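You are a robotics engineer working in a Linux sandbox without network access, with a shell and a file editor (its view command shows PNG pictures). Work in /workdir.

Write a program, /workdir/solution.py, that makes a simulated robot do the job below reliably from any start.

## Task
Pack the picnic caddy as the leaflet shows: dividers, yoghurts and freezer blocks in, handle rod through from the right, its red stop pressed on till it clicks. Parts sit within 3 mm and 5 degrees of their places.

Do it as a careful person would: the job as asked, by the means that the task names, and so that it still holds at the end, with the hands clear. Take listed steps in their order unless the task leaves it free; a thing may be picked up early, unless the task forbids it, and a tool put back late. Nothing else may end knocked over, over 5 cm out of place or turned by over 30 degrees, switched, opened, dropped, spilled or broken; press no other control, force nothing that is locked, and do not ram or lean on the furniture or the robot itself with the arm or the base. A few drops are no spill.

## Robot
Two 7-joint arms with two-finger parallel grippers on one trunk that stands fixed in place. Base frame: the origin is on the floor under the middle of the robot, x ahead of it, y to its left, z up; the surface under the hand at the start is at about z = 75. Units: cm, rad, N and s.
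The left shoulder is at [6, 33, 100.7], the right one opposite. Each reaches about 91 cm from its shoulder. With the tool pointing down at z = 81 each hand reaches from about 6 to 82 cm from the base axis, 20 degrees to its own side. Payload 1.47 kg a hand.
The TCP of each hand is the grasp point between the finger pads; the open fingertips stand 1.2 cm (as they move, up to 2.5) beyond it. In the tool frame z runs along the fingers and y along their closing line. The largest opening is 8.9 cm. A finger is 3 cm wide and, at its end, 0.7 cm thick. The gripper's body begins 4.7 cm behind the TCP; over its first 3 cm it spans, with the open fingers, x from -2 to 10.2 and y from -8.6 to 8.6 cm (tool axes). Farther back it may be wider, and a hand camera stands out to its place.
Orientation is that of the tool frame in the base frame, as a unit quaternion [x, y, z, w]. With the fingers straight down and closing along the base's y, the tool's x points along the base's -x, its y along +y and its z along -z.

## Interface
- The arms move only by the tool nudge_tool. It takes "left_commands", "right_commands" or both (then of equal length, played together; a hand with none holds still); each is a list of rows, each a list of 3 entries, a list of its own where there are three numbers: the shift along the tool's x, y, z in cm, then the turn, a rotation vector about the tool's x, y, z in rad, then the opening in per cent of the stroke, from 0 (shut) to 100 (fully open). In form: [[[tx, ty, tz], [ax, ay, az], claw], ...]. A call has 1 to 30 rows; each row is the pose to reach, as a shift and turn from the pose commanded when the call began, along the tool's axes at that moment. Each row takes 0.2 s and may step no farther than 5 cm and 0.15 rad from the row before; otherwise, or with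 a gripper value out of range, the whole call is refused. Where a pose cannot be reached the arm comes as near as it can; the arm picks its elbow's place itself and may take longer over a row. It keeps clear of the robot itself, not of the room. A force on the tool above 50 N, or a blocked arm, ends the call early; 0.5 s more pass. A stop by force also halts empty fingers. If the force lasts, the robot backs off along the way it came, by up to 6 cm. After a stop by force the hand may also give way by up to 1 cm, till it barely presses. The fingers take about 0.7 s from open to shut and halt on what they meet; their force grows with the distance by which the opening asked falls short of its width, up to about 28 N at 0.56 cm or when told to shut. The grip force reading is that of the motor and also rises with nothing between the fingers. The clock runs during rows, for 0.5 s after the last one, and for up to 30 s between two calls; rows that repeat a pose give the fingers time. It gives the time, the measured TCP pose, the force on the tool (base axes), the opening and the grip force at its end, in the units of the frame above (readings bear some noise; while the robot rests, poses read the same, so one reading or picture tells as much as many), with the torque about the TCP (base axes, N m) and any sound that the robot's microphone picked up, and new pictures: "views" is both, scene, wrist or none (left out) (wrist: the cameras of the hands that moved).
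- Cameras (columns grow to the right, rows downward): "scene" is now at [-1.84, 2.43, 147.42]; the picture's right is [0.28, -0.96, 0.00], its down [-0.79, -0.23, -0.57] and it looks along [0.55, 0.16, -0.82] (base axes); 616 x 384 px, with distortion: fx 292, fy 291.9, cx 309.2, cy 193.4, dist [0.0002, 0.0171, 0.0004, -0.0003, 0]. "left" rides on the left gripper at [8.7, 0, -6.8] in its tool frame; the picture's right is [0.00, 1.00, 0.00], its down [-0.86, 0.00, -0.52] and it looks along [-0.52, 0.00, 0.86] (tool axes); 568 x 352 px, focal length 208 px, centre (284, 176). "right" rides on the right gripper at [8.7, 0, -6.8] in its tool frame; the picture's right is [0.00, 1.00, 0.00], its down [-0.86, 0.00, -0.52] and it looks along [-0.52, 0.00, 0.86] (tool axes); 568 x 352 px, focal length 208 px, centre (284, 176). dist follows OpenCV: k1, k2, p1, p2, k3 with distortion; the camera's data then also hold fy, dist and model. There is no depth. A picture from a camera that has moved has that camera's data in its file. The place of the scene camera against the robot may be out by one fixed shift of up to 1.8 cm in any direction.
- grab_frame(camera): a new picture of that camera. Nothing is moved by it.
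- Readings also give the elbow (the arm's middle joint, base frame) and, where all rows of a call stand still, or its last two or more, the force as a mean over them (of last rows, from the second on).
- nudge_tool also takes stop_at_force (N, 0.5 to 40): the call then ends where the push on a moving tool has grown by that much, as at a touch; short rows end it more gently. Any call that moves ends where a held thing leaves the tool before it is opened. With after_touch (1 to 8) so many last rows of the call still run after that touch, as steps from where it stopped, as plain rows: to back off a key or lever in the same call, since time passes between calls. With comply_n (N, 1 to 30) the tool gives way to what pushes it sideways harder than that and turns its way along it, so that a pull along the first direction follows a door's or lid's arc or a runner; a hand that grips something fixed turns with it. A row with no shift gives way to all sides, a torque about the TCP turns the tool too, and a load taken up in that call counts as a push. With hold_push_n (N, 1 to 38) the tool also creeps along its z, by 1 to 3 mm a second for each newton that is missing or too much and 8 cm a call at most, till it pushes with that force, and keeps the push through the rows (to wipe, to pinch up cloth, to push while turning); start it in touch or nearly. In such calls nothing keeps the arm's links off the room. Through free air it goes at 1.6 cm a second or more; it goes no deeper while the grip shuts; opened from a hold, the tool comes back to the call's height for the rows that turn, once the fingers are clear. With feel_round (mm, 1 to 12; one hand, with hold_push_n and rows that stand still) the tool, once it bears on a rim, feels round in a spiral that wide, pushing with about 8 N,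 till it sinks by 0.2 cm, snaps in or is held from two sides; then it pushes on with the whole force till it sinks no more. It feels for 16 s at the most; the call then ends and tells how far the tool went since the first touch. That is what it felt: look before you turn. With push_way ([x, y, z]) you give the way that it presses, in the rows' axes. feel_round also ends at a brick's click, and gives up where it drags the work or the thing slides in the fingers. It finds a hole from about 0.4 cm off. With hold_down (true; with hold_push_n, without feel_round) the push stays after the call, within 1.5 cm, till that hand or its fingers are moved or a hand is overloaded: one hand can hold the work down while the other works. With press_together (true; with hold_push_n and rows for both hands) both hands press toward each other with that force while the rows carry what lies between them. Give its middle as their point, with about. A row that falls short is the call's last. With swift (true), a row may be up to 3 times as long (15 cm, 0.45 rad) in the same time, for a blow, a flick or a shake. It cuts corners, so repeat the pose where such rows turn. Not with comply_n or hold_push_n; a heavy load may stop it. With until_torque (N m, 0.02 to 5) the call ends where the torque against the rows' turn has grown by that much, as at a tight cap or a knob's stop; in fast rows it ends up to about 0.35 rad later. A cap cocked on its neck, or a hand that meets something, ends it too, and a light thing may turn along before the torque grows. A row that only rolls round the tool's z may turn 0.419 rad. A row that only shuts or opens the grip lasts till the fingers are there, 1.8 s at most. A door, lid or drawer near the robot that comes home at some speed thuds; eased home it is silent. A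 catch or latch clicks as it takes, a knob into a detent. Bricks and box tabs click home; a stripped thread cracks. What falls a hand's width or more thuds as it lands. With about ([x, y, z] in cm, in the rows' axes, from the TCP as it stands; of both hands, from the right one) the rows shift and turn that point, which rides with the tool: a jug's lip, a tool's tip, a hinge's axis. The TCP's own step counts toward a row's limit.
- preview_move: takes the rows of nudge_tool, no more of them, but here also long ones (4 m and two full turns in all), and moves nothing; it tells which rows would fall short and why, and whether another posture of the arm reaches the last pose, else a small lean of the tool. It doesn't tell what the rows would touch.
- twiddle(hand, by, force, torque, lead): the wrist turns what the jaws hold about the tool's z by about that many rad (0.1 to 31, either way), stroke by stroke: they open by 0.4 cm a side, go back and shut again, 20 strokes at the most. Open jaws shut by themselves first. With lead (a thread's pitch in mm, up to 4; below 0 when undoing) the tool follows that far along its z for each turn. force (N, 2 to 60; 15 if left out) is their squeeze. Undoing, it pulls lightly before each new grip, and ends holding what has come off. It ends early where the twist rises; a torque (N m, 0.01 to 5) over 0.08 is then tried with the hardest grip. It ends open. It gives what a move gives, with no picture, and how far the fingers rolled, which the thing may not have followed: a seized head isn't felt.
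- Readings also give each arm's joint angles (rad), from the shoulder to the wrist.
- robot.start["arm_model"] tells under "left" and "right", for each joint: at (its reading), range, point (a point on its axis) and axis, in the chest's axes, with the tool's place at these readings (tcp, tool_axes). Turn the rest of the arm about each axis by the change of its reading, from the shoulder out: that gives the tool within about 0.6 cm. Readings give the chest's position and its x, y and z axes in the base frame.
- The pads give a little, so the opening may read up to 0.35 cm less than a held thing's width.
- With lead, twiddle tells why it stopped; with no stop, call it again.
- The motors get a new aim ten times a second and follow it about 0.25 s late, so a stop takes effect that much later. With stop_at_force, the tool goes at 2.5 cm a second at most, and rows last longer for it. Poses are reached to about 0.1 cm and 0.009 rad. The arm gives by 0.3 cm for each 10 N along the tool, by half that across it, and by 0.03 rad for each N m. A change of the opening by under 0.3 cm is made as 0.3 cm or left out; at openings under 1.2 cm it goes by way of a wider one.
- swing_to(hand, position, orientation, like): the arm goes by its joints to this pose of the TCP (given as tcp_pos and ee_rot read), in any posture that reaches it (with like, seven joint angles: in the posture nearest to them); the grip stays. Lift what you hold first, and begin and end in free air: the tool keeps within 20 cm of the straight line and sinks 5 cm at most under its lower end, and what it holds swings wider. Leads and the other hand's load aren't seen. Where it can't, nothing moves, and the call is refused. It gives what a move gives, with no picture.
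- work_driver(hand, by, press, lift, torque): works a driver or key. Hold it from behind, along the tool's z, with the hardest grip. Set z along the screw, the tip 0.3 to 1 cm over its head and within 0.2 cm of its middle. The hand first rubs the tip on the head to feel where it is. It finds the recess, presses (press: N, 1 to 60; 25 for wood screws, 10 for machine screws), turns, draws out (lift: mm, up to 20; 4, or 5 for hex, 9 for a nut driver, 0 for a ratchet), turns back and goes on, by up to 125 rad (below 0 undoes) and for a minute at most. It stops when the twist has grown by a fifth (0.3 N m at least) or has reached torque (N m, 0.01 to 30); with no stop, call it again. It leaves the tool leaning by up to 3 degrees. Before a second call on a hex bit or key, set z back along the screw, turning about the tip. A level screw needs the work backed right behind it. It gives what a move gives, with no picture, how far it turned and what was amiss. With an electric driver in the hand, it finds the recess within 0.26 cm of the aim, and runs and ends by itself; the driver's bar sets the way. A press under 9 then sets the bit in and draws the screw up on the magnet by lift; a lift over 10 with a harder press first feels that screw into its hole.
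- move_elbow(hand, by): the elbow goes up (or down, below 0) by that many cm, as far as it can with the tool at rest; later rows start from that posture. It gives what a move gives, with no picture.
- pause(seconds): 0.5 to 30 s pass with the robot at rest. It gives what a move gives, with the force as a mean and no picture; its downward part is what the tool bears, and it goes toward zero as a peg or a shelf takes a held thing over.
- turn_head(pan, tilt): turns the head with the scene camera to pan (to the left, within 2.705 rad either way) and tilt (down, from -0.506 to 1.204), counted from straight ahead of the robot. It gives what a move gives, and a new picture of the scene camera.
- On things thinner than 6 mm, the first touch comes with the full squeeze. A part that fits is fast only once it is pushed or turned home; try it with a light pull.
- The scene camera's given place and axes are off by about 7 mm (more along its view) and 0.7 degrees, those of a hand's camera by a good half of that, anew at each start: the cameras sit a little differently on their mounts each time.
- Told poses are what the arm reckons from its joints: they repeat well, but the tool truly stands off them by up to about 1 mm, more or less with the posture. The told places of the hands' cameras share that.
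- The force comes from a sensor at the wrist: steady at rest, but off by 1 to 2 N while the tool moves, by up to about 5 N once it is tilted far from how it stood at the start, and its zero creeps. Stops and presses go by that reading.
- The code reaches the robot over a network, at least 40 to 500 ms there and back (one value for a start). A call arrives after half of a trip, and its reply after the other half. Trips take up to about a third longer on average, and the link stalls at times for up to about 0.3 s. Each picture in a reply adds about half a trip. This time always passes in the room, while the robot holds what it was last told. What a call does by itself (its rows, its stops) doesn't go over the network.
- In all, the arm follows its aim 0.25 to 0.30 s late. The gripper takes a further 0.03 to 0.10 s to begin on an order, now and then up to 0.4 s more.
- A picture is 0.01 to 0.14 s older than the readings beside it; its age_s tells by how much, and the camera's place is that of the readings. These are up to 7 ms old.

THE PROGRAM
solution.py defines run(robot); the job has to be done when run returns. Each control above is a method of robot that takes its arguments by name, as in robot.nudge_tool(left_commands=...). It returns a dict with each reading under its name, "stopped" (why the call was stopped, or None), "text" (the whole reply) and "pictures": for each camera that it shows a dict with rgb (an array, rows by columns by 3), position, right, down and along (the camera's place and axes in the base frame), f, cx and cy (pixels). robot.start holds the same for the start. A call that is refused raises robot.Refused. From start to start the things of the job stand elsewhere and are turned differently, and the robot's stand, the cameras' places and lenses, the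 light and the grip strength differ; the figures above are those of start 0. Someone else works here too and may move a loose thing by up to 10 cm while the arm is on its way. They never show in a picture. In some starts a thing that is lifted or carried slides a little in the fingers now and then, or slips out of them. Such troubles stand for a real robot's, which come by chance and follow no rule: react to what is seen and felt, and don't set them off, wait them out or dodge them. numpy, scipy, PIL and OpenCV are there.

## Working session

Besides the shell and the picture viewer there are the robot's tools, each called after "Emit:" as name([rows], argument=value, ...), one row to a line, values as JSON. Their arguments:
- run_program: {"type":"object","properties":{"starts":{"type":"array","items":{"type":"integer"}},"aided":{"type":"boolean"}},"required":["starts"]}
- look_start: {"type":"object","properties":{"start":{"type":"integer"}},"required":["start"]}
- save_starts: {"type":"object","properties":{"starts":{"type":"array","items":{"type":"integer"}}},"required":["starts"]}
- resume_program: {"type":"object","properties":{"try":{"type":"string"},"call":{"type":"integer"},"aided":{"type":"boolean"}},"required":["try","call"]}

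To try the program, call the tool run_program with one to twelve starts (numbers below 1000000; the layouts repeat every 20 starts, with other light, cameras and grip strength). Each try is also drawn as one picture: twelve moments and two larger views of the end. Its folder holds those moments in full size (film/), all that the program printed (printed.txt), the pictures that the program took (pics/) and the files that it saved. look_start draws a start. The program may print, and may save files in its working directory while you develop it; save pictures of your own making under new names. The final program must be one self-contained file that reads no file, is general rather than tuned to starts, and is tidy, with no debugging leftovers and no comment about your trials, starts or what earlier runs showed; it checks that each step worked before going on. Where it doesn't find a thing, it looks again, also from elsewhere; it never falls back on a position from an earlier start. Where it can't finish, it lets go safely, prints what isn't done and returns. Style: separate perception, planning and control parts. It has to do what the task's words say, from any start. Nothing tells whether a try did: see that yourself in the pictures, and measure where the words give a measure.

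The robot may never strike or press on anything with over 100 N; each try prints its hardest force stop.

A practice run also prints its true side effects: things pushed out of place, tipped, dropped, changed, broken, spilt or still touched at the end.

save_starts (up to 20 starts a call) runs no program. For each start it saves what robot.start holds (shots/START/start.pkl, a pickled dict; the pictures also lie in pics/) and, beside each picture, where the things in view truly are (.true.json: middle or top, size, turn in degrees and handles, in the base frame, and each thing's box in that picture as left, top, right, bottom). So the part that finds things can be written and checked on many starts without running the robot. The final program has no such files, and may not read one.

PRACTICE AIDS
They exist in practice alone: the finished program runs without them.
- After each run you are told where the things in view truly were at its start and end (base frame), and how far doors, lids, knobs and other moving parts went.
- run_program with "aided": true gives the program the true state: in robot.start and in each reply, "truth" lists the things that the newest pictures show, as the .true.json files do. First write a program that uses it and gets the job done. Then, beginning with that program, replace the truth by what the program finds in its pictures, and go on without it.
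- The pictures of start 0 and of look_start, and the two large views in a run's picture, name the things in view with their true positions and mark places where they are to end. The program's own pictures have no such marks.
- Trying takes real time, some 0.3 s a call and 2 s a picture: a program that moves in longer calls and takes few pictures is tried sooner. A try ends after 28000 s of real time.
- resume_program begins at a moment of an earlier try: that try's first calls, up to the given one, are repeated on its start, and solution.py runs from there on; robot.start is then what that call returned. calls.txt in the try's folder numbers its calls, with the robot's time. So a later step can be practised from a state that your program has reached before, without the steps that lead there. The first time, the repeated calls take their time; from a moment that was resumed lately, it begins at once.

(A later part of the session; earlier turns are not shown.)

Emit:
run_program(starts=[1024,1025,1026,1027,1028,1029,1030,1031,1032,1033,1034,1035])

```text
start 1024: the program ran to its end; ended at 995 s after 461 calls; force stops 0; side effects: none; picture: runs/059_start1024/film.png
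truly, at the start (base frame, cm): wooden picnic caddy middle [58.8, 16.9, 82.8], turned -170.0 degrees; short divider middle [56.6, 64.2, 77.8], turned -89.0 degrees; short divider middle [57.0, 49.4, 77.8], turned -89.0 degrees; short divider middle [51.6, 64.1, 77.8], turned -89.0 degrees; long divider middle [61.6, 57.0, 77.8], turned -89.0 degrees; handle rod middle [46.4, 56.6, 77.0], turned -73.0 degrees; sealed grape yoghurt middle [59.1, 1.4, 80.3], turned -90.0 degrees; sealed grape yoghurt middle [59.1, -6.2, 80.3], turned -90.0 degrees; sealed grape yoghurt middle [59.1, -13.8, 80.3], turned -90.0 degrees; blue freezer block middle [59.1, -21.4, 80.2], turned -90.0 degrees; sealed orange yoghurt middle [49.9, 1.4, 80.3], turned -90.0 degrees; sealed orange yoghurt middle [49.9, -6.2, 80.3], turned -90.0 degrees; sealed orange yoghurt middle [49.9, -13.8, 80.3], turned -90.0 degrees; blue freezer block middle [49.9, -21.4, 80.2], turned -90.0 degrees; red end stop middle [51.6, 49.3, 76.3], turned -89.0 degrees; left caddy tray middle [53.6, 56.7, 75.9], turned -89.0 degrees
truly, at the end (base frame, cm): wooden picnic caddy middle [58.9, 19.4, 82.8], turned -89.0 degrees; short divider middle [58.9, 19.4, 78.1], turned 1.0 degrees; short divider middle [58.8, 25.1, 78.1], turned 1.0 degrees; short divider middle [59.0, 13.7, 78.1], turned 1.0 degrees; long divider middle [58.9, 19.4, 78.1], turned -89.0 degrees; handle rod middle [58.9, 19.2, 88.9], turned 1.0 degrees; sealed grape yoghurt middle [61.7, 27.9, 80.6], turned -89.0 degrees; sealed grape yoghurt middle [61.9, 16.6, 80.6], turned -89.0 degrees; sealed grape yoghurt middle [62.0, 11.0, 80.6], turned -89.0 degrees; blue freezer block middle [56.1, 16.5, 80.5], turned -88.0 degrees; sealed orange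 yoghurt middle [56.1, 22.2, 80.6], turned -89.0 degrees; sealed orange yoghurt middle [55.9, 27.7, 80.6], turned -89.0 degrees; sealed orange yoghurt middle [56.3, 10.9, 80.6], turned -90.0 degrees; blue freezer block middle [61.7, 22.3, 80.5], turned -89.0 degrees; red end stop middle [58.7, 32.4, 88.9], turned 1.0 degrees; left caddy tray middle [53.6, 56.7, 75.9], turned -88.0 degrees
The caddy is packed.

start 1025: the program ran to its end; ended at 1167 s after 526 calls; force stops 0; side effects: none; picture: runs/059_start1025/film.png
truly, at the start (base frame, cm): wooden picnic caddy middle [49.0, 0.0, 82.8], turned -95.0 degrees; short divider middle [41.8, 38.0, 77.8], turned -90.0 degrees; short divider middle [41.8, 23.2, 77.8], turned -90.0 degrees; short divider middle [36.8, 38.0, 77.8], turned -90.0 degrees; long divider middle [46.6, 30.6, 77.8], turned -90.0 degrees; handle rod middle [31.4, 30.6, 77.0], turned -74.0 degrees; sealed grape yoghurt middle [42.4, -18.9, 80.3], turned -88.0 degrees; sealed grape yoghurt middle [42.7, -26.5, 80.3], turned -88.0 degrees; sealed grape yoghurt middle [43.0, -34.1, 80.3], turned -88.0 degrees; blue freezer block middle [43.3, -41.7, 80.2], turned -88.0 degrees; sealed orange yoghurt middle [33.2, -19.2, 80.3], turned -88.0 degrees; sealed orange yoghurt middle [33.5, -26.8, 80.3], turned -88.0 degrees; sealed orange yoghurt middle [33.8, -34.4, 80.3], turned -88.0 degrees; blue freezer block middle [34.1, -42.0, 80.2], turned -88.0 degrees; red end stop middle [36.4, 23.2, 76.3], turned -90.0 degrees; caddy leaflet middle [70.5, 0.5, 88.3], turned -90.0 degrees
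truly, at the end (base frame, cm): wooden picnic caddy middle [49.0, 0.0, 82.8], turned -95.0 degrees; short divider middle [49.0, 0.0, 78.1], turned -5.0 degrees; short divider middle [49.5, 5.6, 78.1], turned -5.0 degrees; short divider middle [48.5, -5.7, 78.1], turned -5.0 degrees; long divider middle [49.0, 0.0, 78.1], turned -95.0 degrees; handle rod middle [49.0, -0.2, 88.9], turned -5.0 degrees; sealed grape yoghurt middle [52.7, 8.2, 80.6], turned -96.0 degrees; sealed grape yoghurt middle [51.7, -3.1, 80.6], turned -97.0 degrees; sealed grape yoghurt middle [51.1, -8.7, 80.6], turned -96.0 degrees; blue freezer block middle [52.1, 2.5, 80.5], turned -95.0 degrees; sealed orange yoghurt middle [47.1, 8.7, 80.6], turned -96.0 degrees; sealed orange yoghurt middle [46.4, 3.1, 80.6], turned -96.0 degrees; sealed orange yoghurt middle [45.4, -8.2, 80.6], turned -96.0 degrees; blue freezer block middle [45.9, -2.5, 80.5], turned -95.0 degrees; red end stop middle [50.2, 13.0, 88.9], turned -5.0 degrees; right caddy tray middle [38.3, -30.5, 75.6], turned -88.0 degrees
press the stop on: it does not go onto the rod
press the stop on: it does not go onto the rod
The caddy is packed.

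start 1026: the program ran to its end; ended at 1123 s after 507 calls; force stops 0; side effects: none; picture: runs/059_start1026/film.png
truly, at the start (base frame, cm): wooden picnic caddy middle [55.7, 1.1, 82.8], turned -86.0 degrees; short divider middle [46.2, 38.4, 77.8], turned -92.0 degrees; short divider middle [45.7, 23.6, 77.8], turned -92.0 degrees; short divider middle [41.2, 38.5, 77.8], turned -92.0 degrees; long divider middle [50.7, 30.8, 77.8], turned -92.0 degrees; handle rod middle [35.5, 31.3, 77.0], turned -76.0 degrees; sealed grape yoghurt middle [47.2, -20.2, 80.3], turned -87.0 degrees; sealed grape yoghurt middle [47.6, -27.8, 80.3], turned -87.0 degrees; sealed grape yoghurt middle [48.1, -35.4, 80.3], turned -87.0 degrees; blue freezer block middle [48.5, -43.0, 80.2], turned -87.0 degrees; sealed orange yoghurt middle [38.0, -20.7, 80.3], turned -87.0 degrees; sealed orange yoghurt middle [38.4, -28.3, 80.3], turned -87.0 degrees; sealed orange yoghurt middle [38.9, -35.9, 80.3], turned -87.0 degrees; blue freezer block middle [39.3, -43.5, 80.2], turned -87.0 degrees; red end stop middle [40.3, 23.8, 76.3], turned -92.0 degrees; right caddy tray middle [43.2, -31.8, 75.6], turned -87.0 degrees
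truly, at the end (base frame, cm): wooden picnic caddy middle [47.9, 1.3, 82.8], turned -90.0 degrees; short divider middle [47.8, 7.0, 78.1], turned 0.0 degrees; short divider middle [47.9, -4.4, 78.1], turned -180.0 degrees; short divider middle [47.9, 1.3, 78.1], turned 0.0 degrees; long divider middle [47.9, 1.2, 78.1], turned -90.0 degrees; handle rod middle [47.9, 1.1, 88.9], turned 0.0 degrees; sealed grape yoghurt middle [50.7, -1.5, 80.6], turned -90.0 degrees; sealed grape yoghurt middle [50.7, 9.8, 80.6], turned -90.0 degrees; sealed grape yoghurt middle [50.8, -7.2, 80.6], turned -90.0 degrees; blue freezer block middle [45.0, -1.6, 80.5], turned -90.0 degrees; sealed orange yoghurt middle [45.0, 4.2, 80.6], turned -90.0 degrees; sealed orange yoghurt middle [45.0, 9.9, 80.6], turned -91.0 degrees; sealed orange yoghurt middle [45.1, -7.2, 80.6], turned -90.0 degrees; blue freezer block middle [50.8, 4.1, 80.5], turned -90.0 degrees; red end stop middle [47.8, 14.3, 88.9], turned 0.0 degrees; left caddy tray middle [42.7, 31.1, 75.9], turned -92.0 degrees
The caddy is packed.

start 1027: the program ran to its end; ended at 984 s after 455 calls; force stops 0; side effects: none; picture: runs/059_start1027/film.png
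truly, at the start (base frame, cm): wooden picnic caddy middle [59.6, 10.9, 82.8], turned -95.0 degrees; short divider middle [52.3, 48.3, 77.8], turned -89.0 degrees; short divider middle [52.6, 33.5, 77.8], turned -89.0 degrees; short divider middle [47.3, 48.2, 77.8], turned -89.0 degrees; long divider middle [57.2, 41.0, 77.8], turned -89.0 degrees; handle rod middle [42.0, 40.7, 77.0], turned -73.0 degrees; sealed grape yoghurt middle [53.5, -8.3, 80.3], turned -90.0 degrees; sealed grape yoghurt middle [53.5, -15.9, 80.3], turned -90.0 degrees; sealed grape yoghurt middle [53.5, -23.5, 80.3], turned -90.0 degrees; blue freezer block middle [53.5, -31.1, 80.2], turned -90.0 degrees; sealed orange yoghurt middle [44.3, -8.3, 80.3], turned -90.0 degrees; sealed orange yoghurt middle [44.3, -15.9, 80.3], turned -90.0 degrees; sealed orange yoghurt middle [44.3, -23.5, 80.3], turned -90.0 degrees; blue freezer block middle [44.3, -31.1, 80.2], turned -90.0 degrees; red end stop middle [47.2, 33.4, 76.3], turned -89.0 degrees; left caddy tray middle [49.2, 40.8, 75.9], turned -89.0 degrees
truly, at the end (base frame, cm): wooden picnic caddy middle [59.6, 11.2, 82.8], turned -95.0 degrees; short divider middle [59.6, 11.2, 78.1], turned -5.0 degrees; short divider middle [60.1, 16.8, 78.1], turned -5.0 degrees; short divider middle [59.1, 5.5, 78.1], turned -5.0 degrees; long divider middle [59.6, 11.1, 78.1], turned 85.0 degrees; handle rod middle [59.6, 11.0, 88.9], turned -5.0 degrees; sealed grape yoghurt middle [63.2, 19.2, 80.6], turned -95.0 degrees; sealed grape yoghurt middle [62.2, 8.2, 80.6], turned -99.0 degrees; sealed grape yoghurt middle [61.6, 2.4, 80.6], turned -95.0 degrees; blue freezer block middle [56.7, 8.6, 80.5], turned -96.0 degrees; sealed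 orange yoghurt middle [57.7, 19.9, 80.6], turned -95.0 degrees; sealed orange yoghurt middle [56.9, 14.2, 80.6], turned -176.0 degrees; sealed orange yoghurt middle [56.1, 3.0, 80.6], turned -93.0 degrees; blue freezer block middle [62.8, 13.7, 80.5], turned -94.0 degrees; red end stop middle [60.8, 24.2, 88.9], turned -5.0 degrees; left caddy tray middle [49.3, 40.8, 75.9], turned -89.0 degrees
The caddy is packed.

start 1028: the program ran to its end; ended at 1235 s after 562 calls; force stops 0; side effects: none; picture: runs/059_start1028/film.png
truly, at the start (base frame, cm): wooden picnic caddy middle [45.2, 11.1, 82.8], turned 145.0 degrees; short divider middle [42.7, 48.4, 77.8], turned -90.0 degrees; short divider middle [42.7, 33.6, 77.8], turned -90.0 degrees; short divider middle [37.7, 48.4, 77.8], turned -90.0 degrees; long divider middle [47.5, 41.0, 77.8], turned -90.0 degrees; handle rod middle [32.3, 41.0, 77.0], turned -74.0 degrees; sealed grape yoghurt middle [42.9, -10.5, 80.3], turned -89.0 degrees; sealed grape yoghurt middle [43.0, -18.1, 80.3], turned -89.0 degrees; sealed grape yoghurt middle [43.2, -25.7, 80.3], turned -89.0 degrees; blue freezer block middle [43.3, -33.3, 80.2], turned -89.0 degrees; sealed orange yoghurt middle [33.7, -10.7, 80.3], turned -89.0 degrees; sealed orange yoghurt middle [33.8, -18.3, 80.3], turned -89.0 degrees; sealed orange yoghurt middle [34.0, -25.9, 80.3], turned -89.0 degrees; blue freezer block middle [34.1, -33.5, 80.2], turned -89.0 degrees; red end stop middle [37.3, 33.6, 76.3], turned -90.0 degrees; right caddy tray middle [38.5, -22.0, 75.6], turned -89.0 degrees
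truly, at the end (base frame, cm): wooden picnic caddy middle [44.0, 11.1, 82.8], turned -91.0 degrees; short divider middle [44.1, 16.8, 78.1], turned -1.0 degrees; short divider middle [43.9, 5.4, 78.1], turned 179.0 degrees; short divider middle [44.0, 11.1, 78.1], turned -1.0 degrees; long divider middle [44.0, 11.1, 78.1], turned -91.0 degrees; handle rod middle [44.0, 10.9, 88.9], turned -1.0 degrees; sealed grape yoghurt middle [47.0, 19.5, 80.6], turned -91.0 degrees; sealed grape yoghurt middle [46.9, 8.2, 80.6], turned -90.0 degrees; sealed grape yoghurt middle [46.6, 2.5, 80.6], turned -90.0 degrees; blue freezer block middle [47.0, 13.9, 80.5], turned -91.0 degrees; sealed orange yoghurt middle [41.5, 19.6, 80.6], turned -91.0 degrees; sealed orange yoghurt middle [41.1, 14.0, 80.6], turned -92.0 degrees; sealed orange yoghurt middle [41.1, 2.6, 80.6], turned -92.0 degrees; blue freezer block middle [41.2, 8.4, 80.5], turned -90.0 degrees; red end stop middle [44.2, 24.1, 88.9], turned -1.0 degrees; left caddy tray middle [39.5, 41.0, 75.9], turned -90.0 degrees
put in all yoghurts and freezer blocks: the fingers met something on their way to the orange yoghurt
put in all yoghurts and freezer blocks: the fingers met something on their way to the orange yoghurt
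press the stop on: the stop is not where it was
The caddy is packed.

start 1029: the program ran to its end; ended at 962 s after 463 calls; force stops 0; side effects: none; picture: runs/059_start1029/film.png
truly, at the start (base frame, cm): wooden picnic caddy middle [53.8, 19.8, 82.8], turned -85.0 degrees; short divider middle [46.7, 57.2, 77.8], turned -89.0 degrees; short divider middle [47.0, 42.4, 77.8], turned -89.0 degrees; short divider middle [41.7, 57.1, 77.8], turned -89.0 degrees; long divider middle [51.6, 49.9, 77.8], turned -89.0 degrees; handle rod middle [36.4, 49.6, 77.0], turned -73.0 degrees; sealed grape yoghurt middle [48.9, 0.9, 80.3], turned -91.0 degrees; sealed grape yoghurt middle [48.8, -6.7, 80.3], turned -91.0 degrees; sealed grape yoghurt middle [48.8, -14.3, 80.3], turned -91.0 degrees; blue freezer block middle [48.7, -21.9, 80.2], turned -91.0 degrees; sealed orange yoghurt middle [39.7, 1.0, 80.3], turned -91.0 degrees; sealed orange yoghurt middle [39.6, -6.6, 80.3], turned -91.0 degrees; sealed orange yoghurt middle [39.6, -14.2, 80.3], turned -91.0 degrees; blue freezer block middle [39.5, -21.8, 80.2], turned -91.0 degrees; red end stop middle [41.6, 42.3, 76.3], turned -89.0 degrees; right caddy tray middle [44.2, -10.5, 75.6], turned -91.0 degrees
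truly, at the end (base frame, cm): wooden picnic caddy middle [54.0, 19.7, 82.8], turned -86.0 degrees; short divider middle [54.0, 19.6, 78.1], turned 4.0 degrees; short divider middle [53.6, 25.3, 78.1], turned 4.0 degrees; short divider middle [54.4, 14.0, 78.1], turned 4.0 degrees; long divider middle [54.0, 19.7, 78.1], turned -86.0 degrees; handle rod middle [54.0, 19.6, 88.9], turned -176.0 degrees; sealed grape yoghurt middle [56.9, 17.2, 80.6], turned -83.0 degrees; sealed grape yoghurt middle [56.2, 28.5, 80.6], turned -82.0 degrees; sealed grape yoghurt middle [57.5, 11.6, 80.6], turned -86.0 degrees; blue freezer block middle [51.3, 16.8, 80.5], turned -84.0 degrees; sealed orange yoghurt middle [51.0, 22.4, 80.6], turned -87.0 degrees; sealed orange yoghurt middle [50.4, 28.0, 80.6], turned -87.0 degrees; sealed orange yoghurt middle [51.7, 11.0, 80.6], turned -86.0 degrees; blue freezer block middle [56.6, 22.8, 80.5], turned -85.0 degrees; red end stop middle [53.0, 32.8, 88.9], turned 4.0 degrees; left caddy tray middle [43.6, 49.8, 75.9], turned -89.0 degrees
The caddy is packed.

start 1030: the program ran to its end; ended at 1131 s after 455 calls; force stops 0; side effects: none; picture: runs/059_start1030/film.png
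truly, at the start (base frame, cm): wooden picnic caddy middle [49.6, 0.4, 82.8], turned 138.0 degrees; short divider middle [46.0, 41.1, 77.8], turned -88.0 degrees; short divider middle [46.4, 26.3, 77.8], turned -88.0 degrees; short divider middle [41.0, 41.0, 77.8], turned -88.0 degrees; long divider middle [51.0, 33.9, 77.8], turned -88.0 degrees; handle rod middle [35.8, 33.4, 77.0], turned -72.0 degrees; sealed grape yoghurt middle [47.5, -20.1, 80.3], turned -88.0 degrees; sealed grape yoghurt middle [47.8, -27.7, 80.3], turned -88.0 degrees; sealed grape yoghurt middle [48.1, -35.3, 80.3], turned -88.0 degrees; blue freezer block middle [48.3, -42.9, 80.2], turned -88.0 degrees; sealed orange yoghurt middle [38.4, -20.4, 80.3], turned -88.0 degrees; sealed orange yoghurt middle [38.6, -28.0, 80.3], turned -88.0 degrees; sealed orange yoghurt middle [38.9, -35.6, 80.3], turned -88.0 degrees; blue freezer block middle [39.1, -43.2, 80.2], turned -88.0 degrees; red end stop middle [41.0, 26.2, 76.3], turned -88.0 degrees; bar spoon middle [57.5, -36.0, 75.4], turned 88.0 degrees
truly, at the end (base frame, cm): wooden picnic caddy middle [48.2, 0.3, 82.8], turned -90.0 degrees; short divider middle [48.3, -5.4, 78.1], turned 1.0 degrees; short divider middle [48.2, 6.0, 78.1], turned 1.0 degrees; short divider middle [48.3, 0.3, 78.1], turned 0.0 degrees; long divider middle [48.3, 0.3, 78.1], turned -89.0 degrees; handle rod middle [48.2, 0.1, 88.9], turned -147.0 degrees; sealed grape yoghurt middle [51.0, -2.5, 80.6], turned -92.0 degrees; sealed grape yoghurt middle [51.1, 9.0, 80.6], turned -90.0 degrees; sealed grape yoghurt middle [51.2, -8.1, 80.6], turned -91.0 degrees; blue freezer block middle [45.4, -2.5, 80.5], turned -89.0 degrees; sealed orange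 yoghurt middle [45.3, 3.1, 80.6], turned -90.0 degrees; sealed orange yoghurt middle [45.4, 8.9, 80.6], turned -89.0 degrees; sealed orange yoghurt middle [45.5, -8.2, 80.6], turned -89.0 degrees; blue freezer block middle [51.2, 3.1, 80.5], turned -90.0 degrees; red end stop middle [48.1, 13.3, 88.9], turned 1.0 degrees; right caddy tray middle [43.3, -31.6, 75.6], turned -88.0 degrees
The caddy is packed.

start 1031: the program ran to its end; ended at 1047 s after 440 calls; force stops 0; side effects: none; picture: runs/059_start1031/film.png
truly, at the start (base frame, cm): wooden picnic caddy middle [51.6, 26.6, 82.8], turned -81.0 degrees; short divider middle [46.2, 64.1, 77.8], turned -88.0 degrees; short divider middle [46.6, 49.3, 77.8], turned -88.0 degrees; short divider middle [41.2, 63.9, 77.8], turned -88.0 degrees; long divider middle [51.2, 56.8, 77.8], turned -88.0 degrees; handle rod middle [36.0, 56.4, 77.0], turned -73.0 degrees; sealed grape yoghurt middle [48.0, 1.2, 80.3], turned -92.0 degrees; sealed grape yoghurt middle [47.7, -6.4, 80.3], turned -92.0 degrees; sealed grape yoghurt middle [47.4, -14.0, 80.3], turned -92.0 degrees; blue freezer block middle [47.1, -21.6, 80.2], turned -92.0 degrees; sealed orange yoghurt middle [38.8, 1.5, 80.3], turned -92.0 degrees; sealed orange yoghurt middle [38.5, -6.1, 80.3], turned -92.0 degrees; sealed orange yoghurt middle [38.2, -13.6, 80.3], turned -92.0 degrees; blue freezer block middle [37.9, -21.2, 80.2], turned -92.0 degrees; red end stop middle [41.2, 49.1, 76.3], turned -88.0 degrees; right caddy tray middle [43.0, -10.0, 75.6], turned -92.0 degrees
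truly, at the end (base frame, cm): wooden picnic caddy middle [48.2, 26.6, 82.8], turned -90.0 degrees; short divider middle [48.2, 26.6, 78.1], turned 180.0 degrees; short divider middle [48.2, 32.3, 78.1], turned 180.0 degrees; short divider middle [48.2, 20.9, 78.1], turned 180.0 degrees; long divider middle [48.2, 26.5, 78.1], turned 90.0 degrees; handle rod middle [48.2, 26.4, 88.9], turned -180.0 degrees; sealed grape yoghurt middle [51.1, 23.7, 80.6], turned -90.0 degrees; sealed grape yoghurt middle [51.0, 35.2, 80.6], turned -89.0 degrees; sealed grape yoghurt middle [51.1, 18.2, 80.6], turned -89.0 degrees; blue freezer block middle [45.4, 23.8, 80.5], turned -89.0 degrees; sealed orange yoghurt middle [45.4, 29.4, 80.6], turned -91.0 degrees; sealed orange yoghurt middle [45.3, 35.0, 80.6], turned -90.0 degrees; sealed orange yoghurt middle [45.4, 18.1, 80.6], turned -90.0 degrees; blue freezer block middle [51.1, 29.4, 80.5], turned -90.0 degrees; red end stop middle [48.2, 39.6, 88.9], turned 0.0 degrees; paper straw middle [62.2, 78.1, 85.8], turned -84.0 degrees
Not done: seat the stop

start 1032: the program ran to its end; ended at 972 s after 443 calls; force stops 0; side effects: none; picture: runs/059_start1032/film.png
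truly, at the start (base frame, cm): wooden picnic caddy middle [55.0, 8.4, 82.8], turned -103.0 degrees; short divider middle [46.9, 46.0, 77.8], turned -90.0 degrees; short divider middle [46.9, 31.2, 77.8], turned -90.0 degrees; short divider middle [41.9, 46.0, 77.8], turned -90.0 degrees; long divider middle [51.7, 38.6, 77.8], turned -90.0 degrees; handle rod middle [36.5, 38.6, 77.0], turned -74.0 degrees; sealed grape yoghurt middle [47.3, -13.8, 80.3], turned -88.0 degrees; sealed grape yoghurt middle [47.6, -21.4, 80.3], turned -88.0 degrees; sealed grape yoghurt middle [47.8, -29.0, 80.3], turned -88.0 degrees; blue freezer block middle [48.1, -36.6, 80.2], turned -88.0 degrees; sealed orange yoghurt middle [38.1, -14.1, 80.3], turned -88.0 degrees; sealed orange yoghurt middle [38.4, -21.7, 80.3], turned -88.0 degrees; sealed orange yoghurt middle [38.6, -29.3, 80.3], turned -88.0 degrees; blue freezer block middle [38.9, -36.9, 80.2], turned -88.0 degrees; red end stop middle [41.5, 31.2, 76.3], turned -90.0 degrees; bar spoon middle [57.5, -31.0, 75.4], turned 88.0 degrees
truly, at the end (base frame, cm): wooden picnic caddy middle [48.3, 8.5, 82.8], turned -91.0 degrees; short divider middle [48.4, 14.2, 78.1], turned -1.0 degrees; short divider middle [48.3, 2.8, 78.1], turned 179.0 degrees; short divider middle [48.3, 8.5, 78.1], turned -1.0 degrees; long divider middle [48.3, 8.5, 78.1], turned 89.0 degrees; handle rod middle [48.3, 8.3, 88.9], turned -9.0 degrees; sealed grape yoghurt middle [51.2, 16.9, 80.6], turned -91.0 degrees; sealed grape yoghurt middle [51.2, 5.7, 80.6], turned -92.0 degrees; sealed grape yoghurt middle [51.0, 0.0, 80.6], turned -91.0 degrees; blue freezer block middle [45.4, 5.8, 80.5], turned -91.0 degrees; sealed orange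 yoghurt middle [45.4, 17.0, 80.6], turned -91.0 degrees; sealed orange yoghurt middle [45.5, 11.4, 80.6], turned -91.0 degrees; sealed orange yoghurt middle [45.4, 0.1, 80.6], turned -92.0 degrees; blue freezer block middle [51.3, 11.3, 80.5], turned -91.0 degrees; red end stop middle [48.5, 21.5, 88.9], turned -1.0 degrees; left caddy tray middle [43.6, 38.6, 75.9], turned -90.0 degrees
The caddy is packed.

start 1033: the program ran to its end; ended at 363 s after 98 calls; force stops 0; side effects: none; picture: runs/059_start1033/film.png
truly, at the start (base frame, cm): wooden picnic caddy middle [53.0, 5.0, 82.8], turned -96.0 degrees; short divider middle [46.9, 43.5, 77.8], turned -91.0 degrees; short divider middle [46.6, 28.7, 77.8], turned -91.0 degrees; short divider middle [41.9, 43.6, 77.8], turned -91.0 degrees; long divider middle [51.6, 36.0, 77.8], turned -91.0 degrees; handle rod middle [36.4, 36.3, 77.0], turned -75.0 degrees; sealed grape yoghurt middle [48.4, -14.1, 80.3], turned -92.0 degrees; sealed grape yoghurt middle [48.1, -21.6, 80.3], turned -92.0 degrees; sealed grape yoghurt middle [47.9, -29.2, 80.3], turned -92.0 degrees; blue freezer block middle [47.6, -36.8, 80.2], turned -92.0 degrees; sealed orange yoghurt middle [39.2, -13.7, 80.3], turned -92.0 degrees; sealed orange yoghurt middle [38.9, -21.3, 80.3], turned -92.0 degrees; sealed orange yoghurt middle [38.7, -28.9, 80.3], turned -92.0 degrees; blue freezer block middle [38.4, -36.5, 80.2], turned -92.0 degrees; red end stop middle [41.2, 28.8, 76.3], turned -91.0 degrees; right caddy tray middle [43.4, -25.3, 75.6], turned -92.0 degrees
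truly, at the end (base frame, cm): wooden picnic caddy middle [53.0, 5.2, 82.8], turned -96.0 degrees; short divider middle [44.1, 44.3, 77.0], turned -91.0 degrees; short divider middle [53.7, 10.8, 78.1], turned -6.0 degrees; short divider middle [41.8, 43.6, 77.8], turned -91.0 degrees; long divider middle [51.6, 36.0, 77.8], turned -91.0 degrees; handle rod middle [36.4, 36.3, 77.0], turned -88.0 degrees; sealed grape yoghurt middle [48.4, -14.1, 80.3], turned -92.0 degrees; sealed grape yoghurt middle [48.1, -21.6, 80.3], turned -92.0 degrees; sealed grape yoghurt middle [47.9, -29.2, 80.3], turned -92.0 degrees; blue freezer block middle [47.6, -36.8, 80.2], turned -92.0 degrees; sealed orange yoghurt middle [39.2, -13.7, 80.3], turned -92.0 degrees; sealed orange yoghurt middle [38.9, -21.3, 80.3], turned -92.0 degrees; sealed orange yoghurt middle [38.7, -28.9, 80.3], turned -92.0 degrees; blue freezer block middle [38.4, -36.5, 80.2], turned -92.0 degrees; red end stop middle [41.3, 28.8, 76.3], turned -91.0 degrees; left caddy tray middle [43.6, 36.2, 75.9], turned -91.0 degrees
put in the short divider: the left hand fell short by 39.1 cm (stopped in row 5 (left hand): the held thing left the tool; the commanded pose is now the measured one)
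put in the short divider: there is no way to take the short divider
put in the short divider: there is no way to take the short divider
put in the short divider: there is no way to take the short divider
put in the short divider: there is no way to take the short divider
put in the short divider: there is no way to take the short divider
put in the short divider: there is no way to take the short divider
put in the short divider: there is no way to take the short divider
Not done: put in the short divider; put in the short divider; put in the long divider; put in the freezer block; put in the freezer block; put in the grape yoghurt; put in the grape yoghurt; put in the grape yoghurt; put in the orange yoghurt; put in the orange yoghurt; put in the orange yoghurt; put in all yoghurts and freezer blocks; thread the rod; press the stop on; check the result

start 1034: the program ran to its end; ended at 1141 s after 473 calls; force stops 0; side effects: none; picture: runs/059_start1034/film.png
truly, at the start (base frame, cm): wooden picnic caddy middle [39.8, 7.1, 82.8], turned -90.0 degrees; short divider middle [35.8, 44.9, 77.8], turned -87.0 degrees; short divider middle [36.4, 30.1, 77.8], turned -87.0 degrees; short divider middle [30.8, 44.7, 77.8], turned -87.0 degrees; long divider middle [40.9, 37.7, 77.8], turned -87.0 degrees; handle rod middle [25.7, 37.1, 77.0], turned -72.0 degrees; sealed grape yoghurt middle [38.2, -12.7, 80.3], turned -92.0 degrees; sealed grape yoghurt middle [38.0, -20.3, 80.3], turned -92.0 degrees; sealed grape yoghurt middle [37.7, -27.9, 80.3], turned -92.0 degrees; blue freezer block middle [37.5, -35.5, 80.2], turned -92.0 degrees; sealed orange yoghurt middle [29.0, -12.4, 80.3], turned -92.0 degrees; sealed orange yoghurt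 middle [28.8, -20.0, 80.3], turned -92.0 degrees; sealed orange yoghurt middle [28.5, -27.6, 80.3], turned -92.0 degrees; blue freezer block middle [28.3, -35.2, 80.2], turned -92.0 degrees; red end stop middle [31.1, 29.9, 76.3], turned -87.0 degrees; blue ice cream ball middle [56.3, -22.0, 77.9], turned -10.0 degrees
truly, at the end (base frame, cm): wooden picnic caddy middle [40.0, 7.3, 82.8], turned -90.0 degrees; short divider middle [40.0, 13.0, 78.1], turned 0.0 degrees; short divider middle [40.0, 7.3, 78.1], turned 0.0 degrees; short divider middle [40.0, 1.6, 78.1], turned 0.0 degrees; long divider middle [40.0, 7.3, 78.1], turned -90.0 degrees; handle rod middle [40.0, 7.1, 88.9], turned 3.0 degrees; sealed grape yoghurt middle [42.9, 15.7, 80.6], turned -90.0 degrees; sealed grape yoghurt middle [42.8, 4.6, 80.6], turned -90.0 degrees; sealed grape yoghurt middle [42.8, -1.3, 80.6], turned -90.0 degrees; blue freezer block middle [42.8, 10.2, 80.5], turned -92.0 degrees; sealed orange yoghurt middle [37.2, 15.7, 80.6], turned -90.0 degrees; sealed orange yoghurt middle [37.2, 10.0, 80.6], turned -89.0 degrees; sealed orange yoghurt middle [37.2, -1.3, 80.6], turned -89.0 degrees; blue freezer block middle [37.2, 4.5, 80.5], turned -90.0 degrees; red end stop middle [40.0, 20.3, 88.9], turned 0.0 degrees; mug middle [52.0, 44.5, 79.7], turned 110.0 degrees
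press the stop on: it does not go onto the rod
The caddy is packed.

start 1035: the program ran to its end; ended at 1022 s after 496 calls; force stops 0; side effects: none; picture: runs/059_start1035/film.png
truly, at the start (base frame, cm): wooden picnic caddy middle [59.4, 10.6, 82.8], turned -92.0 degrees; short divider middle [56.9, 50.7, 77.8], turned -88.0 degrees; short divider middle [57.3, 35.9, 77.8], turned -88.0 degrees; short divider middle [51.9, 50.6, 77.8], turned -88.0 degrees; long divider middle [61.9, 43.5, 77.8], turned -88.0 degrees; handle rod middle [46.7, 43.0, 77.0], turned -72.0 degrees; sealed grape yoghurt middle [59.1, -8.6, 80.3], turned -90.0 degrees; sealed grape yoghurt middle [59.1, -16.2, 80.3], turned -90.0 degrees; sealed grape yoghurt middle [59.1, -23.8, 80.3], turned -90.0 degrees; blue freezer block middle [59.1, -31.4, 80.2], turned -90.0 degrees; sealed orange yoghurt middle [49.9, -8.6, 80.3], turned -90.0 degrees; sealed orange yoghurt middle [49.9, -16.2, 80.3], turned -90.0 degrees; sealed orange yoghurt middle [49.9, -23.8, 80.3], turned -90.0 degrees; blue freezer block middle [49.9, -31.4, 80.2], turned -90.0 degrees; red end stop middle [52.0, 35.8, 76.3], turned -88.0 degrees; right caddy tray middle [54.5, -20.0, 75.6], turned -90.0 degrees
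truly, at the end (base frame, cm): wooden picnic caddy middle [59.5, 11.1, 82.8], turned -93.0 degrees; short divider middle [59.5, 11.2, 78.1], turned -3.0 degrees; short divider middle [59.7, 16.8, 78.1], turned -3.0 degrees; short divider middle [59.2, 5.5, 78.1], turned -3.0 degrees; long divider middle [59.5, 11.2, 78.1], turned 87.0 degrees; handle rod middle [59.5, 11.0, 88.9], turned -19.0 degrees; sealed grape yoghurt middle [62.7, 19.4, 80.6], turned -93.0 degrees; sealed grape yoghurt middle [62.2, 8.2, 80.6], turned -83.0 degrees; sealed grape yoghurt middle [62.0, 2.4, 80.6], turned -92.0 degrees; blue freezer block middle [56.6, 8.5, 80.5], turned -92.0 degrees; sealed orange yoghurt middle [57.0, 19.8, 80.6], turned -92.0 degrees; sealed orange yoghurt middle [56.8, 14.2, 80.6], turned -92.0 degrees; sealed orange yoghurt middle [56.2, 2.8, 80.6], turned -93.0 degrees; blue freezer block middle [62.4, 13.9, 80.5], turned -92.0 degrees; red end stop middle [60.1, 24.2, 88.9], turned -3.0 degrees; left caddy tray middle [53.9, 43.2, 75.9], turned -88.0 degrees
The caddy is packed.
```

```bash
cd /workdir; cp solution.py old/final_059.py; cp -r src old/src_059; python dev/measure.py <<E
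1024; 58.9 19.4 -89; 58.9 19.4; 58.8 25.1; 59.0 13.7; 58.9 19.4; 58.9 19.2; 61.7 27.9; 61.9 16.6; 62.0 11.0; 56.1 16.5 -88; 56.1 22.2; 55.9 27.7; 56.3 10.9; 61.7 22.3 -89; 58.7 32.4
1025; 49 0 -95; 49 0; 49.5 5.6; 48.5 -5.7; 49 0; 49 -0.2; 52.7 8.2; 51.7 -3.1; 51.1 -8.7; 52.1 2.5 -95; 47.1 8.7; 46.4 3.1; 45.4 -8.2; 45.9 -2.5 -95; 50.2 13.0
1026; 47.9 1.3 -90; 47.8 7.0; 47.9 -4.4; 47.9 1.3; 47.9 1.2; 47.9 1.1; 50.7 -1.5; 50.7 9.8; 50.8 -7.2; 45.0 -1.6 -90; 45.0 4.2; 45.0 9.9; 45.1 -7.2; 50.8 4.1 -90; 47.8 14.3
1027; 59.6 11.2 -95; 59.6 11.2; 60.1 16.8; 59.1 5.5; 59.6 11.1; 59.6 11.0; 63.2 19.2; 62.2 8.2; 61.6 2.4; 56.7 8.6 -96; 57.7 19.9; 56.9 14.2; 56.1 3.0; 62.8 13.7 -94; 60.8 24.2
1028; 44.0 11.1 -91; 44.1 16.8; 43.9 5.4; 44.0 11.1; 44.0 11.1; 44.0 10.9; 47.0 19.5; 46.9 8.2; 46.6 2.5; 47.0 13.9 -91; 41.5 19.6; 41.1 14.0; 41.1 2.6; 41.2 8.4 -90; 44.2 24.1
1029; 54.0 19.7 -86; 54.0 19.6; 53.6 25.3; 54.4 14.0; 54.0 19.7; 54.0 19.6; 56.9 17.2; 56.2 28.5; 57.5 11.6; 51.3 16.8 -84; 51.0 22.4; 50.4 28.0; 51.7 11.0; 56.6 22.8 -85; 53.0 32.8
1030; 48.2 0.3 -89.6; 48.3 -5.4; 48.2 6.0; 48.3 0.3; 48.3 0.3; 48.2 0.1; 51.0 -2.5; 51.1 9.0; 51.2 -8.1; 45.4 -2.5 -89; 45.3 3.1; 45.4 8.9; 45.5 -8.2; 51.2 3.1 -90; 48.1 13.3
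1031; 48.2 26.6 -90; 48.2 26.6; 48.2 32.3; 48.2 20.9; 48.2 26.5; 48.2 26.4; 51.1 23.7; 51.0 35.2; 51.1 18.2; 45.4 23.8 -89; 45.4 29.4; 45.3 35.0; 45.4 18.1; 51.1 29.4 -90; 48.2 39.6
1032; 48.3 8.5 -91; 48.4 14.2; 48.3 2.8; 48.3 8.5; 48.3 8.5; 48.3 8.3; 51.2 16.9; 51.2 5.7; 51.0 0.0; 45.4 5.8 -91; 45.4 17.0; 45.5 11.4; 45.4 0.1; 51.3 11.3 -91; 48.5 21.5
1034; 40.0 7.3 -90; 40 13.0; 40 7.3; 40 1.6; 40 7.3; 40 7.1; 42.9 15.7; 42.8 4.6; 42.8 -1.3; 42.8 10.2 -92; 37.2 15.7; 37.2 10.0; 37.2 -1.3; 37.2 4.5 -90; 40.0 20.3
1035; 59.5 11.1 -93; 59.5 11.2; 59.7 16.8; 59.2 5.5; 59.5 11.2; 59.5 11.0; 62.7 19.4; 62.2 8.2; 62.0 2.4; 56.6 8.5 -92; 57.0 19.8; 56.8 14.2; 56.2 2.8; 62.4 13.9 -92; 60.1 24.2
E
ls runs/059_start1028 runs/059_start1028/pics | head -30; ls runs/059_start1028/pics | wc -l; tail -5 runs/059_start1028/calls.txt
```

```text
1024 yaw -89.1 all places worst S:0.02 L:0.00 G:0.15 O:0.18 B:0.02 R:0.16 T:0.20 block turn [1.1 0.1]
1025 yaw -95.2 all places worst S:0.06 L:0.00 G:0.13 O:0.16 B:0.07 R:0.16 T:0.15 block turn [0.2 0.2]
1026 yaw -89.5 all places worst S:0.05 L:0.10 G:0.07 O:0.11 B:0.11 R:0.16 T:0.20 block turn [0.5 0.5]
1027 yaw -95.2 all places worst S:0.06 L:0.10 G:0.23 O:0.16 B:0.19 R:0.16 T:0.15 block turn [0.8 1.2]
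1028 yaw -90.9 all places worst S:0.02 L:0.00 G:0.11 O:0.22 B:0.13 R:0.16 T:0.20 block turn [0.1 0.9]
1029 yaw -85.7 all places worst S:0.10 L:0.00 G:0.19 O:0.13 B:0.17 R:0.06 T:0.06 block turn [1.7 0.7]
1030 yaw -89.5 all places worst S:0.10 L:0.10 G:0.21 O:0.16 B:0.20 R:0.16 T:0.20 block turn [0.5 0.5]
1031 yaw -90.0 all places worst S:0.02 L:0.10 G:0.13 O:0.13 B:0.07 R:0.16 T:0.20 block turn [1. 0.]
1032 yaw -90.8 all places worst S:0.08 L:0.00 G:0.13 O:0.19 B:0.12 R:0.16 T:0.20 block turn [0.2 0.2]
1034 yaw -90.0 all places worst S:0.02 L:0.00 G:0.15 O:0.15 B:0.07 R:0.16 T:0.20 block turn [2. 0.]
1035 yaw -92.6 all places worst S:0.10 L:0.10 G:0.09 O:0.13 B:0.13 R:0.06 T:0.09 block turn [0.6 0.6]
runs/059_start1028:
calls.txt
film
film.png
pics
printed.txt
solution.py

runs/059_start1028/pics:
000_left.json
000_left.png
000_right.json
000_right.png
000_scene.json
000_scene.png
001_scene.json
001_scene.png
002_left.json
002_left.png
003_right.json
003_right.png
005_right.json
005_right.png
008_right.json
008_right.png
010_right.json
010_right.png
013_right.json
013_right.png
019_left.json
328
558 1221.1 s grab_frame
559 1225.4 s nudge_tool
560 1225.5 s grab_frame
561 1233.2 s nudge_tool
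562 1235.2 s nudge_tool
```

```bash
cd /workdir; ls runs/059_start1033/pics/*.png | tail -40 | xargs -n1 basename | tr '\n' ' '; cat dev/mont.py; cat dev/views.py; cat dev/lib1.py; cat dev/t_truth.py; cat dev/truth.cfg
```

```text
027_left.png 031_scene.png 037_left.png 049_left.png 050_right.png 053_left.png 054_right.png 056_left.png 057_right.png 063_left.png 064_right.png 071_left.png 079_scene.png 080_left.png 081_right.png 083_left.png 086_left.png 088_left.png 091_left.png 092_scene.png 093_left.png 094_right.png 095_scene.png 096_left.png 097_right.png 098_scene.png 099_left.png 100_right.png 101_scene.png 102_left.png 103_right.png 104_scene.png 105_left.png 106_right.png 107_scene.png 108_left.png 109_right.png 110_scene.png 111_left.png 112_right.png import sys
from PIL import Image
# usage: mont.py out cols scale rot files...
out,cols,sc,rot=sys.argv[1],int(sys.argv[2]),float(sys.argv[3]),int(sys.argv[4]); fs=sys.argv[5:]
ims=[Image.open(f).convert('RGB') for f in fs]
ims=[i.rotate(rot) if i.size==(568,352) else i for i in ims]
w=int(max(i.size[0] for i in ims)*sc);h=int(max(i.size[1] for i in ims)*sc)
W=Image.new('RGB',(w*cols,h*((len(ims)+cols-1)//cols)))
for k,i in enumerate(ims): W.paste(i.resize((int(i.size[0]*sc),int(i.size[1]*sc)),Image.BICUBIC),(w*(k%cols),h*(k//cols)))
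W.save(out)
# usage: views.py run first last cols scale  -> /tmp/m.png of the logged pictures
import sys,glob,pickle,cv2,numpy as np
run,a,b,cols,sc=sys.argv[1],int(sys.argv[2]),int(sys.argv[3]),int(sys.argv[4]),float(sys.argv[5])
ims=[]
for f in sorted(glob.glob(f'/workdir/runs/{run}/v*.pkl')):
    n=int(f[-8:-4])
    if a<=n<=b:
        d=pickle.load(open(f,'rb')); im=cv2.imdecode(d['rgb'],1)[...,::-1]
        im=cv2.resize(im if d['cam']=='scene' else im[::-1,::-1],(int(568*sc),int(352*sc))).copy()
        cv2.putText(im,str(n),(4,16),0,.5,(0,255,0)); ims.append(im)
while len(ims)%cols: ims.append(ims[0]*0)
cv2.imwrite('/tmp/m.png',np.vstack([np.hstack(ims[i:i+cols]) for i in range(0,len(ims),cols)]))
import glob, json, pickle, sys, time
exec(''.join(open(f).read() for f in sorted(glob.glob('/workdir/src/*.py'))))
np.set_printoptions(precision=2, suppress=True, linewidth=200)
KINDS = {'picnic caddy': 'caddy', 'short divider': 'short divider', 'long divider': 'long divider', 'freezer block': 'freezer block',
         'grape yoghurt': 'grape yoghurt', 'orange yoghurt': 'orange yoghurt', 'handle rod': 'rod', 'red end stop': 'stop'}
def true_bodies(s):
    T = json.load(open(f'/workdir/shots/{s % 20}/pics/000_scene.true.json'))['things']
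    L = [t for t in T if 'long div' in t['name']][0]; I = [t for t in T if 'sealed' in t['name'] or 'freezer' in t['name']]
    B = [Body('tray', flat(*L['centre'][:2], 75, L['yaw']) @ shift(y=-8)), Body('tray', flat(*np.mean([t['centre'][:2] for t in I], 0), 75, I[0]['yaw']))]
    for t in T:
        k = [v for n, v in KINDS.items() if n in t['name']]
        if k:
            c = list(t['centre'])
            if k[0] == 'caddy': c[2] = 75
            B.append(Body(k[0], flat(*c, t['yaw']) if k[0] != 'rod' else flat(*c, L['yaw']) @ turn(Y, 90)))
    return B
def new_mounts():
    m = {hand: Mount(spreads(0.4, 0.4, 0.5, 0.6, 0.6, 0.6)) for hand in HANDS}
    m['scene'] = Mount(spreads(1.2, 1.2, 1.2, 0.8, 0.8, 0.8)); return m
def start_views(s, mounts):
    st = pickle.load(open(f'/workdir/shots/{s}/start.pkl', 'rb'))
    class R: start = st
    a = Arms(R)
    return [View(c, st['pictures'][c], mounts[c], a.tools, a.openings, a.elbows) for c in ('scene', 'left', 'right')], a
def load_view(f, mounts, with_error=False):
    d = pickle.load(open(f, 'rb'))
    t = d['told']
    pic = dict(rgb=cv2.imdecode(d['rgb'], 1), position=t[:3, 3], right=t[:3, 0], down=t[:3, 1], along=t[:3, 2], f=d['focal'][0], fy=d['focal'][1], cx=d['centre'][0] + .5, cy=d['centre'][1] + .5)
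    if with_error: mounts[d['cam']].error = d['error']
    v = View(d['cam'], pic, mounts[d['cam']], d['tools'], d['openings'], d.get('elbows') or {h: posture(h, d['tools'][h])[1] for h in HANDS}); v.d = d
    return v
def labels(view, bodies, step=2):
    """ray cast: index of body per sampled pixel, and the hit point in the body's frame"""
    px = np.stack(np.meshgrid(np.arange(0, view.size[0], step), np.arange(0, view.size[1], step)), -1)
    rays = view.rays(px.reshape(-1, 2)); eye = view.camera[:3, 3]
    best = np.full(len(rays), 1e9); lab = np.full(len(rays), -1); hit = np.zeros((len(rays), 3))
    for i, (sol, fr) in enumerate([(b.shape, b.at(view.tools)) for b in bodies] + view.arms):
        back = inverse(fr); e = apply(back, eye); r = rays @ back[:3, :3].T
        idx = np.nonzero(sol.may_block(e, e + 200 * r))[0]
        if not len(idx): continue
        rate = (r[idx].astype('f4') @ sol.normals).reshape(len(idx), *sol.planes.shape[:2]); rate[rate == 0] = 1e-9
        cr = -(sol.planes[..., :3] @ e + sol.planes[..., 3]) / rate
        en = np.where(rate < 0, cr, 0).max(2); lv = np.where(rate > 0, cr, 1e9).min(2)
        t = np.where(lv > en, en, 1e9).min(1); w = t < best[idx]
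        best[idx[w]] = t[w]; lab[idx[w]] = i if i < len(bodies) else -2; hit[idx[w]] = e + r[idx[w]] * t[w, None]
    return lab.reshape(px.shape[:2]), hit.reshape(*px.shape[:2], 3), px
def draw(view, bodies, s=2):
    im = cv2.resize(view.rgb[..., ::-1], None, fx=s, fy=s, interpolation=cv2.INTER_CUBIC).copy()
    for b in bodies:
        t = Trace(view, b, [o for o in bodies if o is not b])
        if len(t.points):
            for p in t.place()[1]: cv2.circle(im, tuple(np.round(((p + .5) * s - .5) * 8).astype(int)), 6, (0, 255, 0), -1, cv2.LINE_AA, 3)
    return im if view.name == 'scene' else im[::-1, ::-1]
def load_table(d, mounts=None):
    T = Table()
    if mounts: T.mounts = mounts
    B = [Body(b[0], inverse(d['tools'][b[2]]) @ b[1], b[2]) if b[2] else Body(b[0], b[1]) for b in d['bodies']]
    T.trays, T.caddy, T.parts = B[:2], B[2], B[3:]
    for p in T.parts:
        if not p.carrier and not T.caddy.carrier: T.rest(p, p.pose)
    return T
def true_err(b, v):
    T = [t for t in v.d['truth'] or [] if any(n in t['name'] and k == b.kind for n, k in KINDS.items())]
    if not T: return np.full(3, np.nan)
    p = b.at(v.tools)[:3, 3] + 7.85 * Z * (b.kind == 'caddy')
    return p - min(T, key=lambda t: np.linalg.norm(p - t['centre']))['centre']

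def run(robot):
    """Go on with the job from a resumed state: trays and mounts from a logged run, upright parts from the truth."""
    global SPY
    SPY = Spy(robot)
    import pickle, glob
    cfg = eval(open('/workdir/dev/truth.cfg').read())
    J = Job(SPY); T = J.table
    seen = {}
    for c in ('scene', 'left', 'right'):
        for t in SPY.grab_frame(camera=c).get('truth') or []: seen[t['name'], tuple(np.round(t['centre']))] = t
    tray = [t for t in seen.values() if 'right caddy tray' in t['name'] or 'picnic caddy' in t['name']]
    def state(c): return [pickle.load(open(f, 'rb')) for f in sorted(glob.glob(f"/workdir/runs/{c['run']}/v*.pkl"))]
    cfg, logs = min(((c, state(c)) for c in cfg), key=lambda p: sum(np.linalg.norm(p[1][-1]['bodies'][1 if 'tray' in t['name'] else 2][1][:2, 3] - t['centre'][:2]) for t in tray))
    for m in logs: T.mounts[m['cam']].error, T.mounts[m['cam']].gains = m['error'], m['gains']
    T.trays = [Body('tray', b[1]) for b in logs[-1]['bodies'][:2]]; T.known = True
    c = [t for t in seen.values() if 'picnic caddy' in t['name']][0]
    T.caddy = Body('caddy', flat(*c['centre'][:2], 75, -90 + wrap(c['yaw'] + 90, 180))); T.caddy.support = 1
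    for t in seen.values():
        k = [v for n, v in KINDS.items() if n in t['name'] and v != 'caddy']
        if not k: continue
        f = flat(*t['centre'], t['yaw'])
        if k[0] == 'rod':
            f = T.caddy.pose @ ROD_HOME if t['centre'][2] > 85 else spun(pose(t['centre'], T.trays[0].pose @ turn(Y, 90)), -Z)
        elif t['tilt'] > 5: continue
        p = Body(k[0], f)
        if not overlap(p, T.parts): T.parts.append(p); T.rest(p, T.squared(p))
    for kind, place in DIVIDERS[:cfg.get('dividers', 4)]:
        if not T.seated(kind, place, 1): T.parts.append(Body(kind, place, T.caddy))
    note('missing', T.missing())
    for h in HANDS:
        if J.pilot.openings[h] < 2: J.pilot.grip(h, 2.5)
    if 'clue' in cfg: T.clues.append(np.array(cfg['clue'], float))
    J.recover()
    steps = J.steps()[cfg['step']]; J.steps = lambda: list(steps)
    _print(J.do()[:2])
[dict(run='051_start1017', step=slice(8,11)), dict(run='051_start1014', step=slice(16,None))]
```

```bash
cd /workdir; python dev/mont.py /tmp/m.png 2 1.3 180 runs/059_start1033/pics/0{83,86,88,91}_left.png
```

```text
(no output)
```

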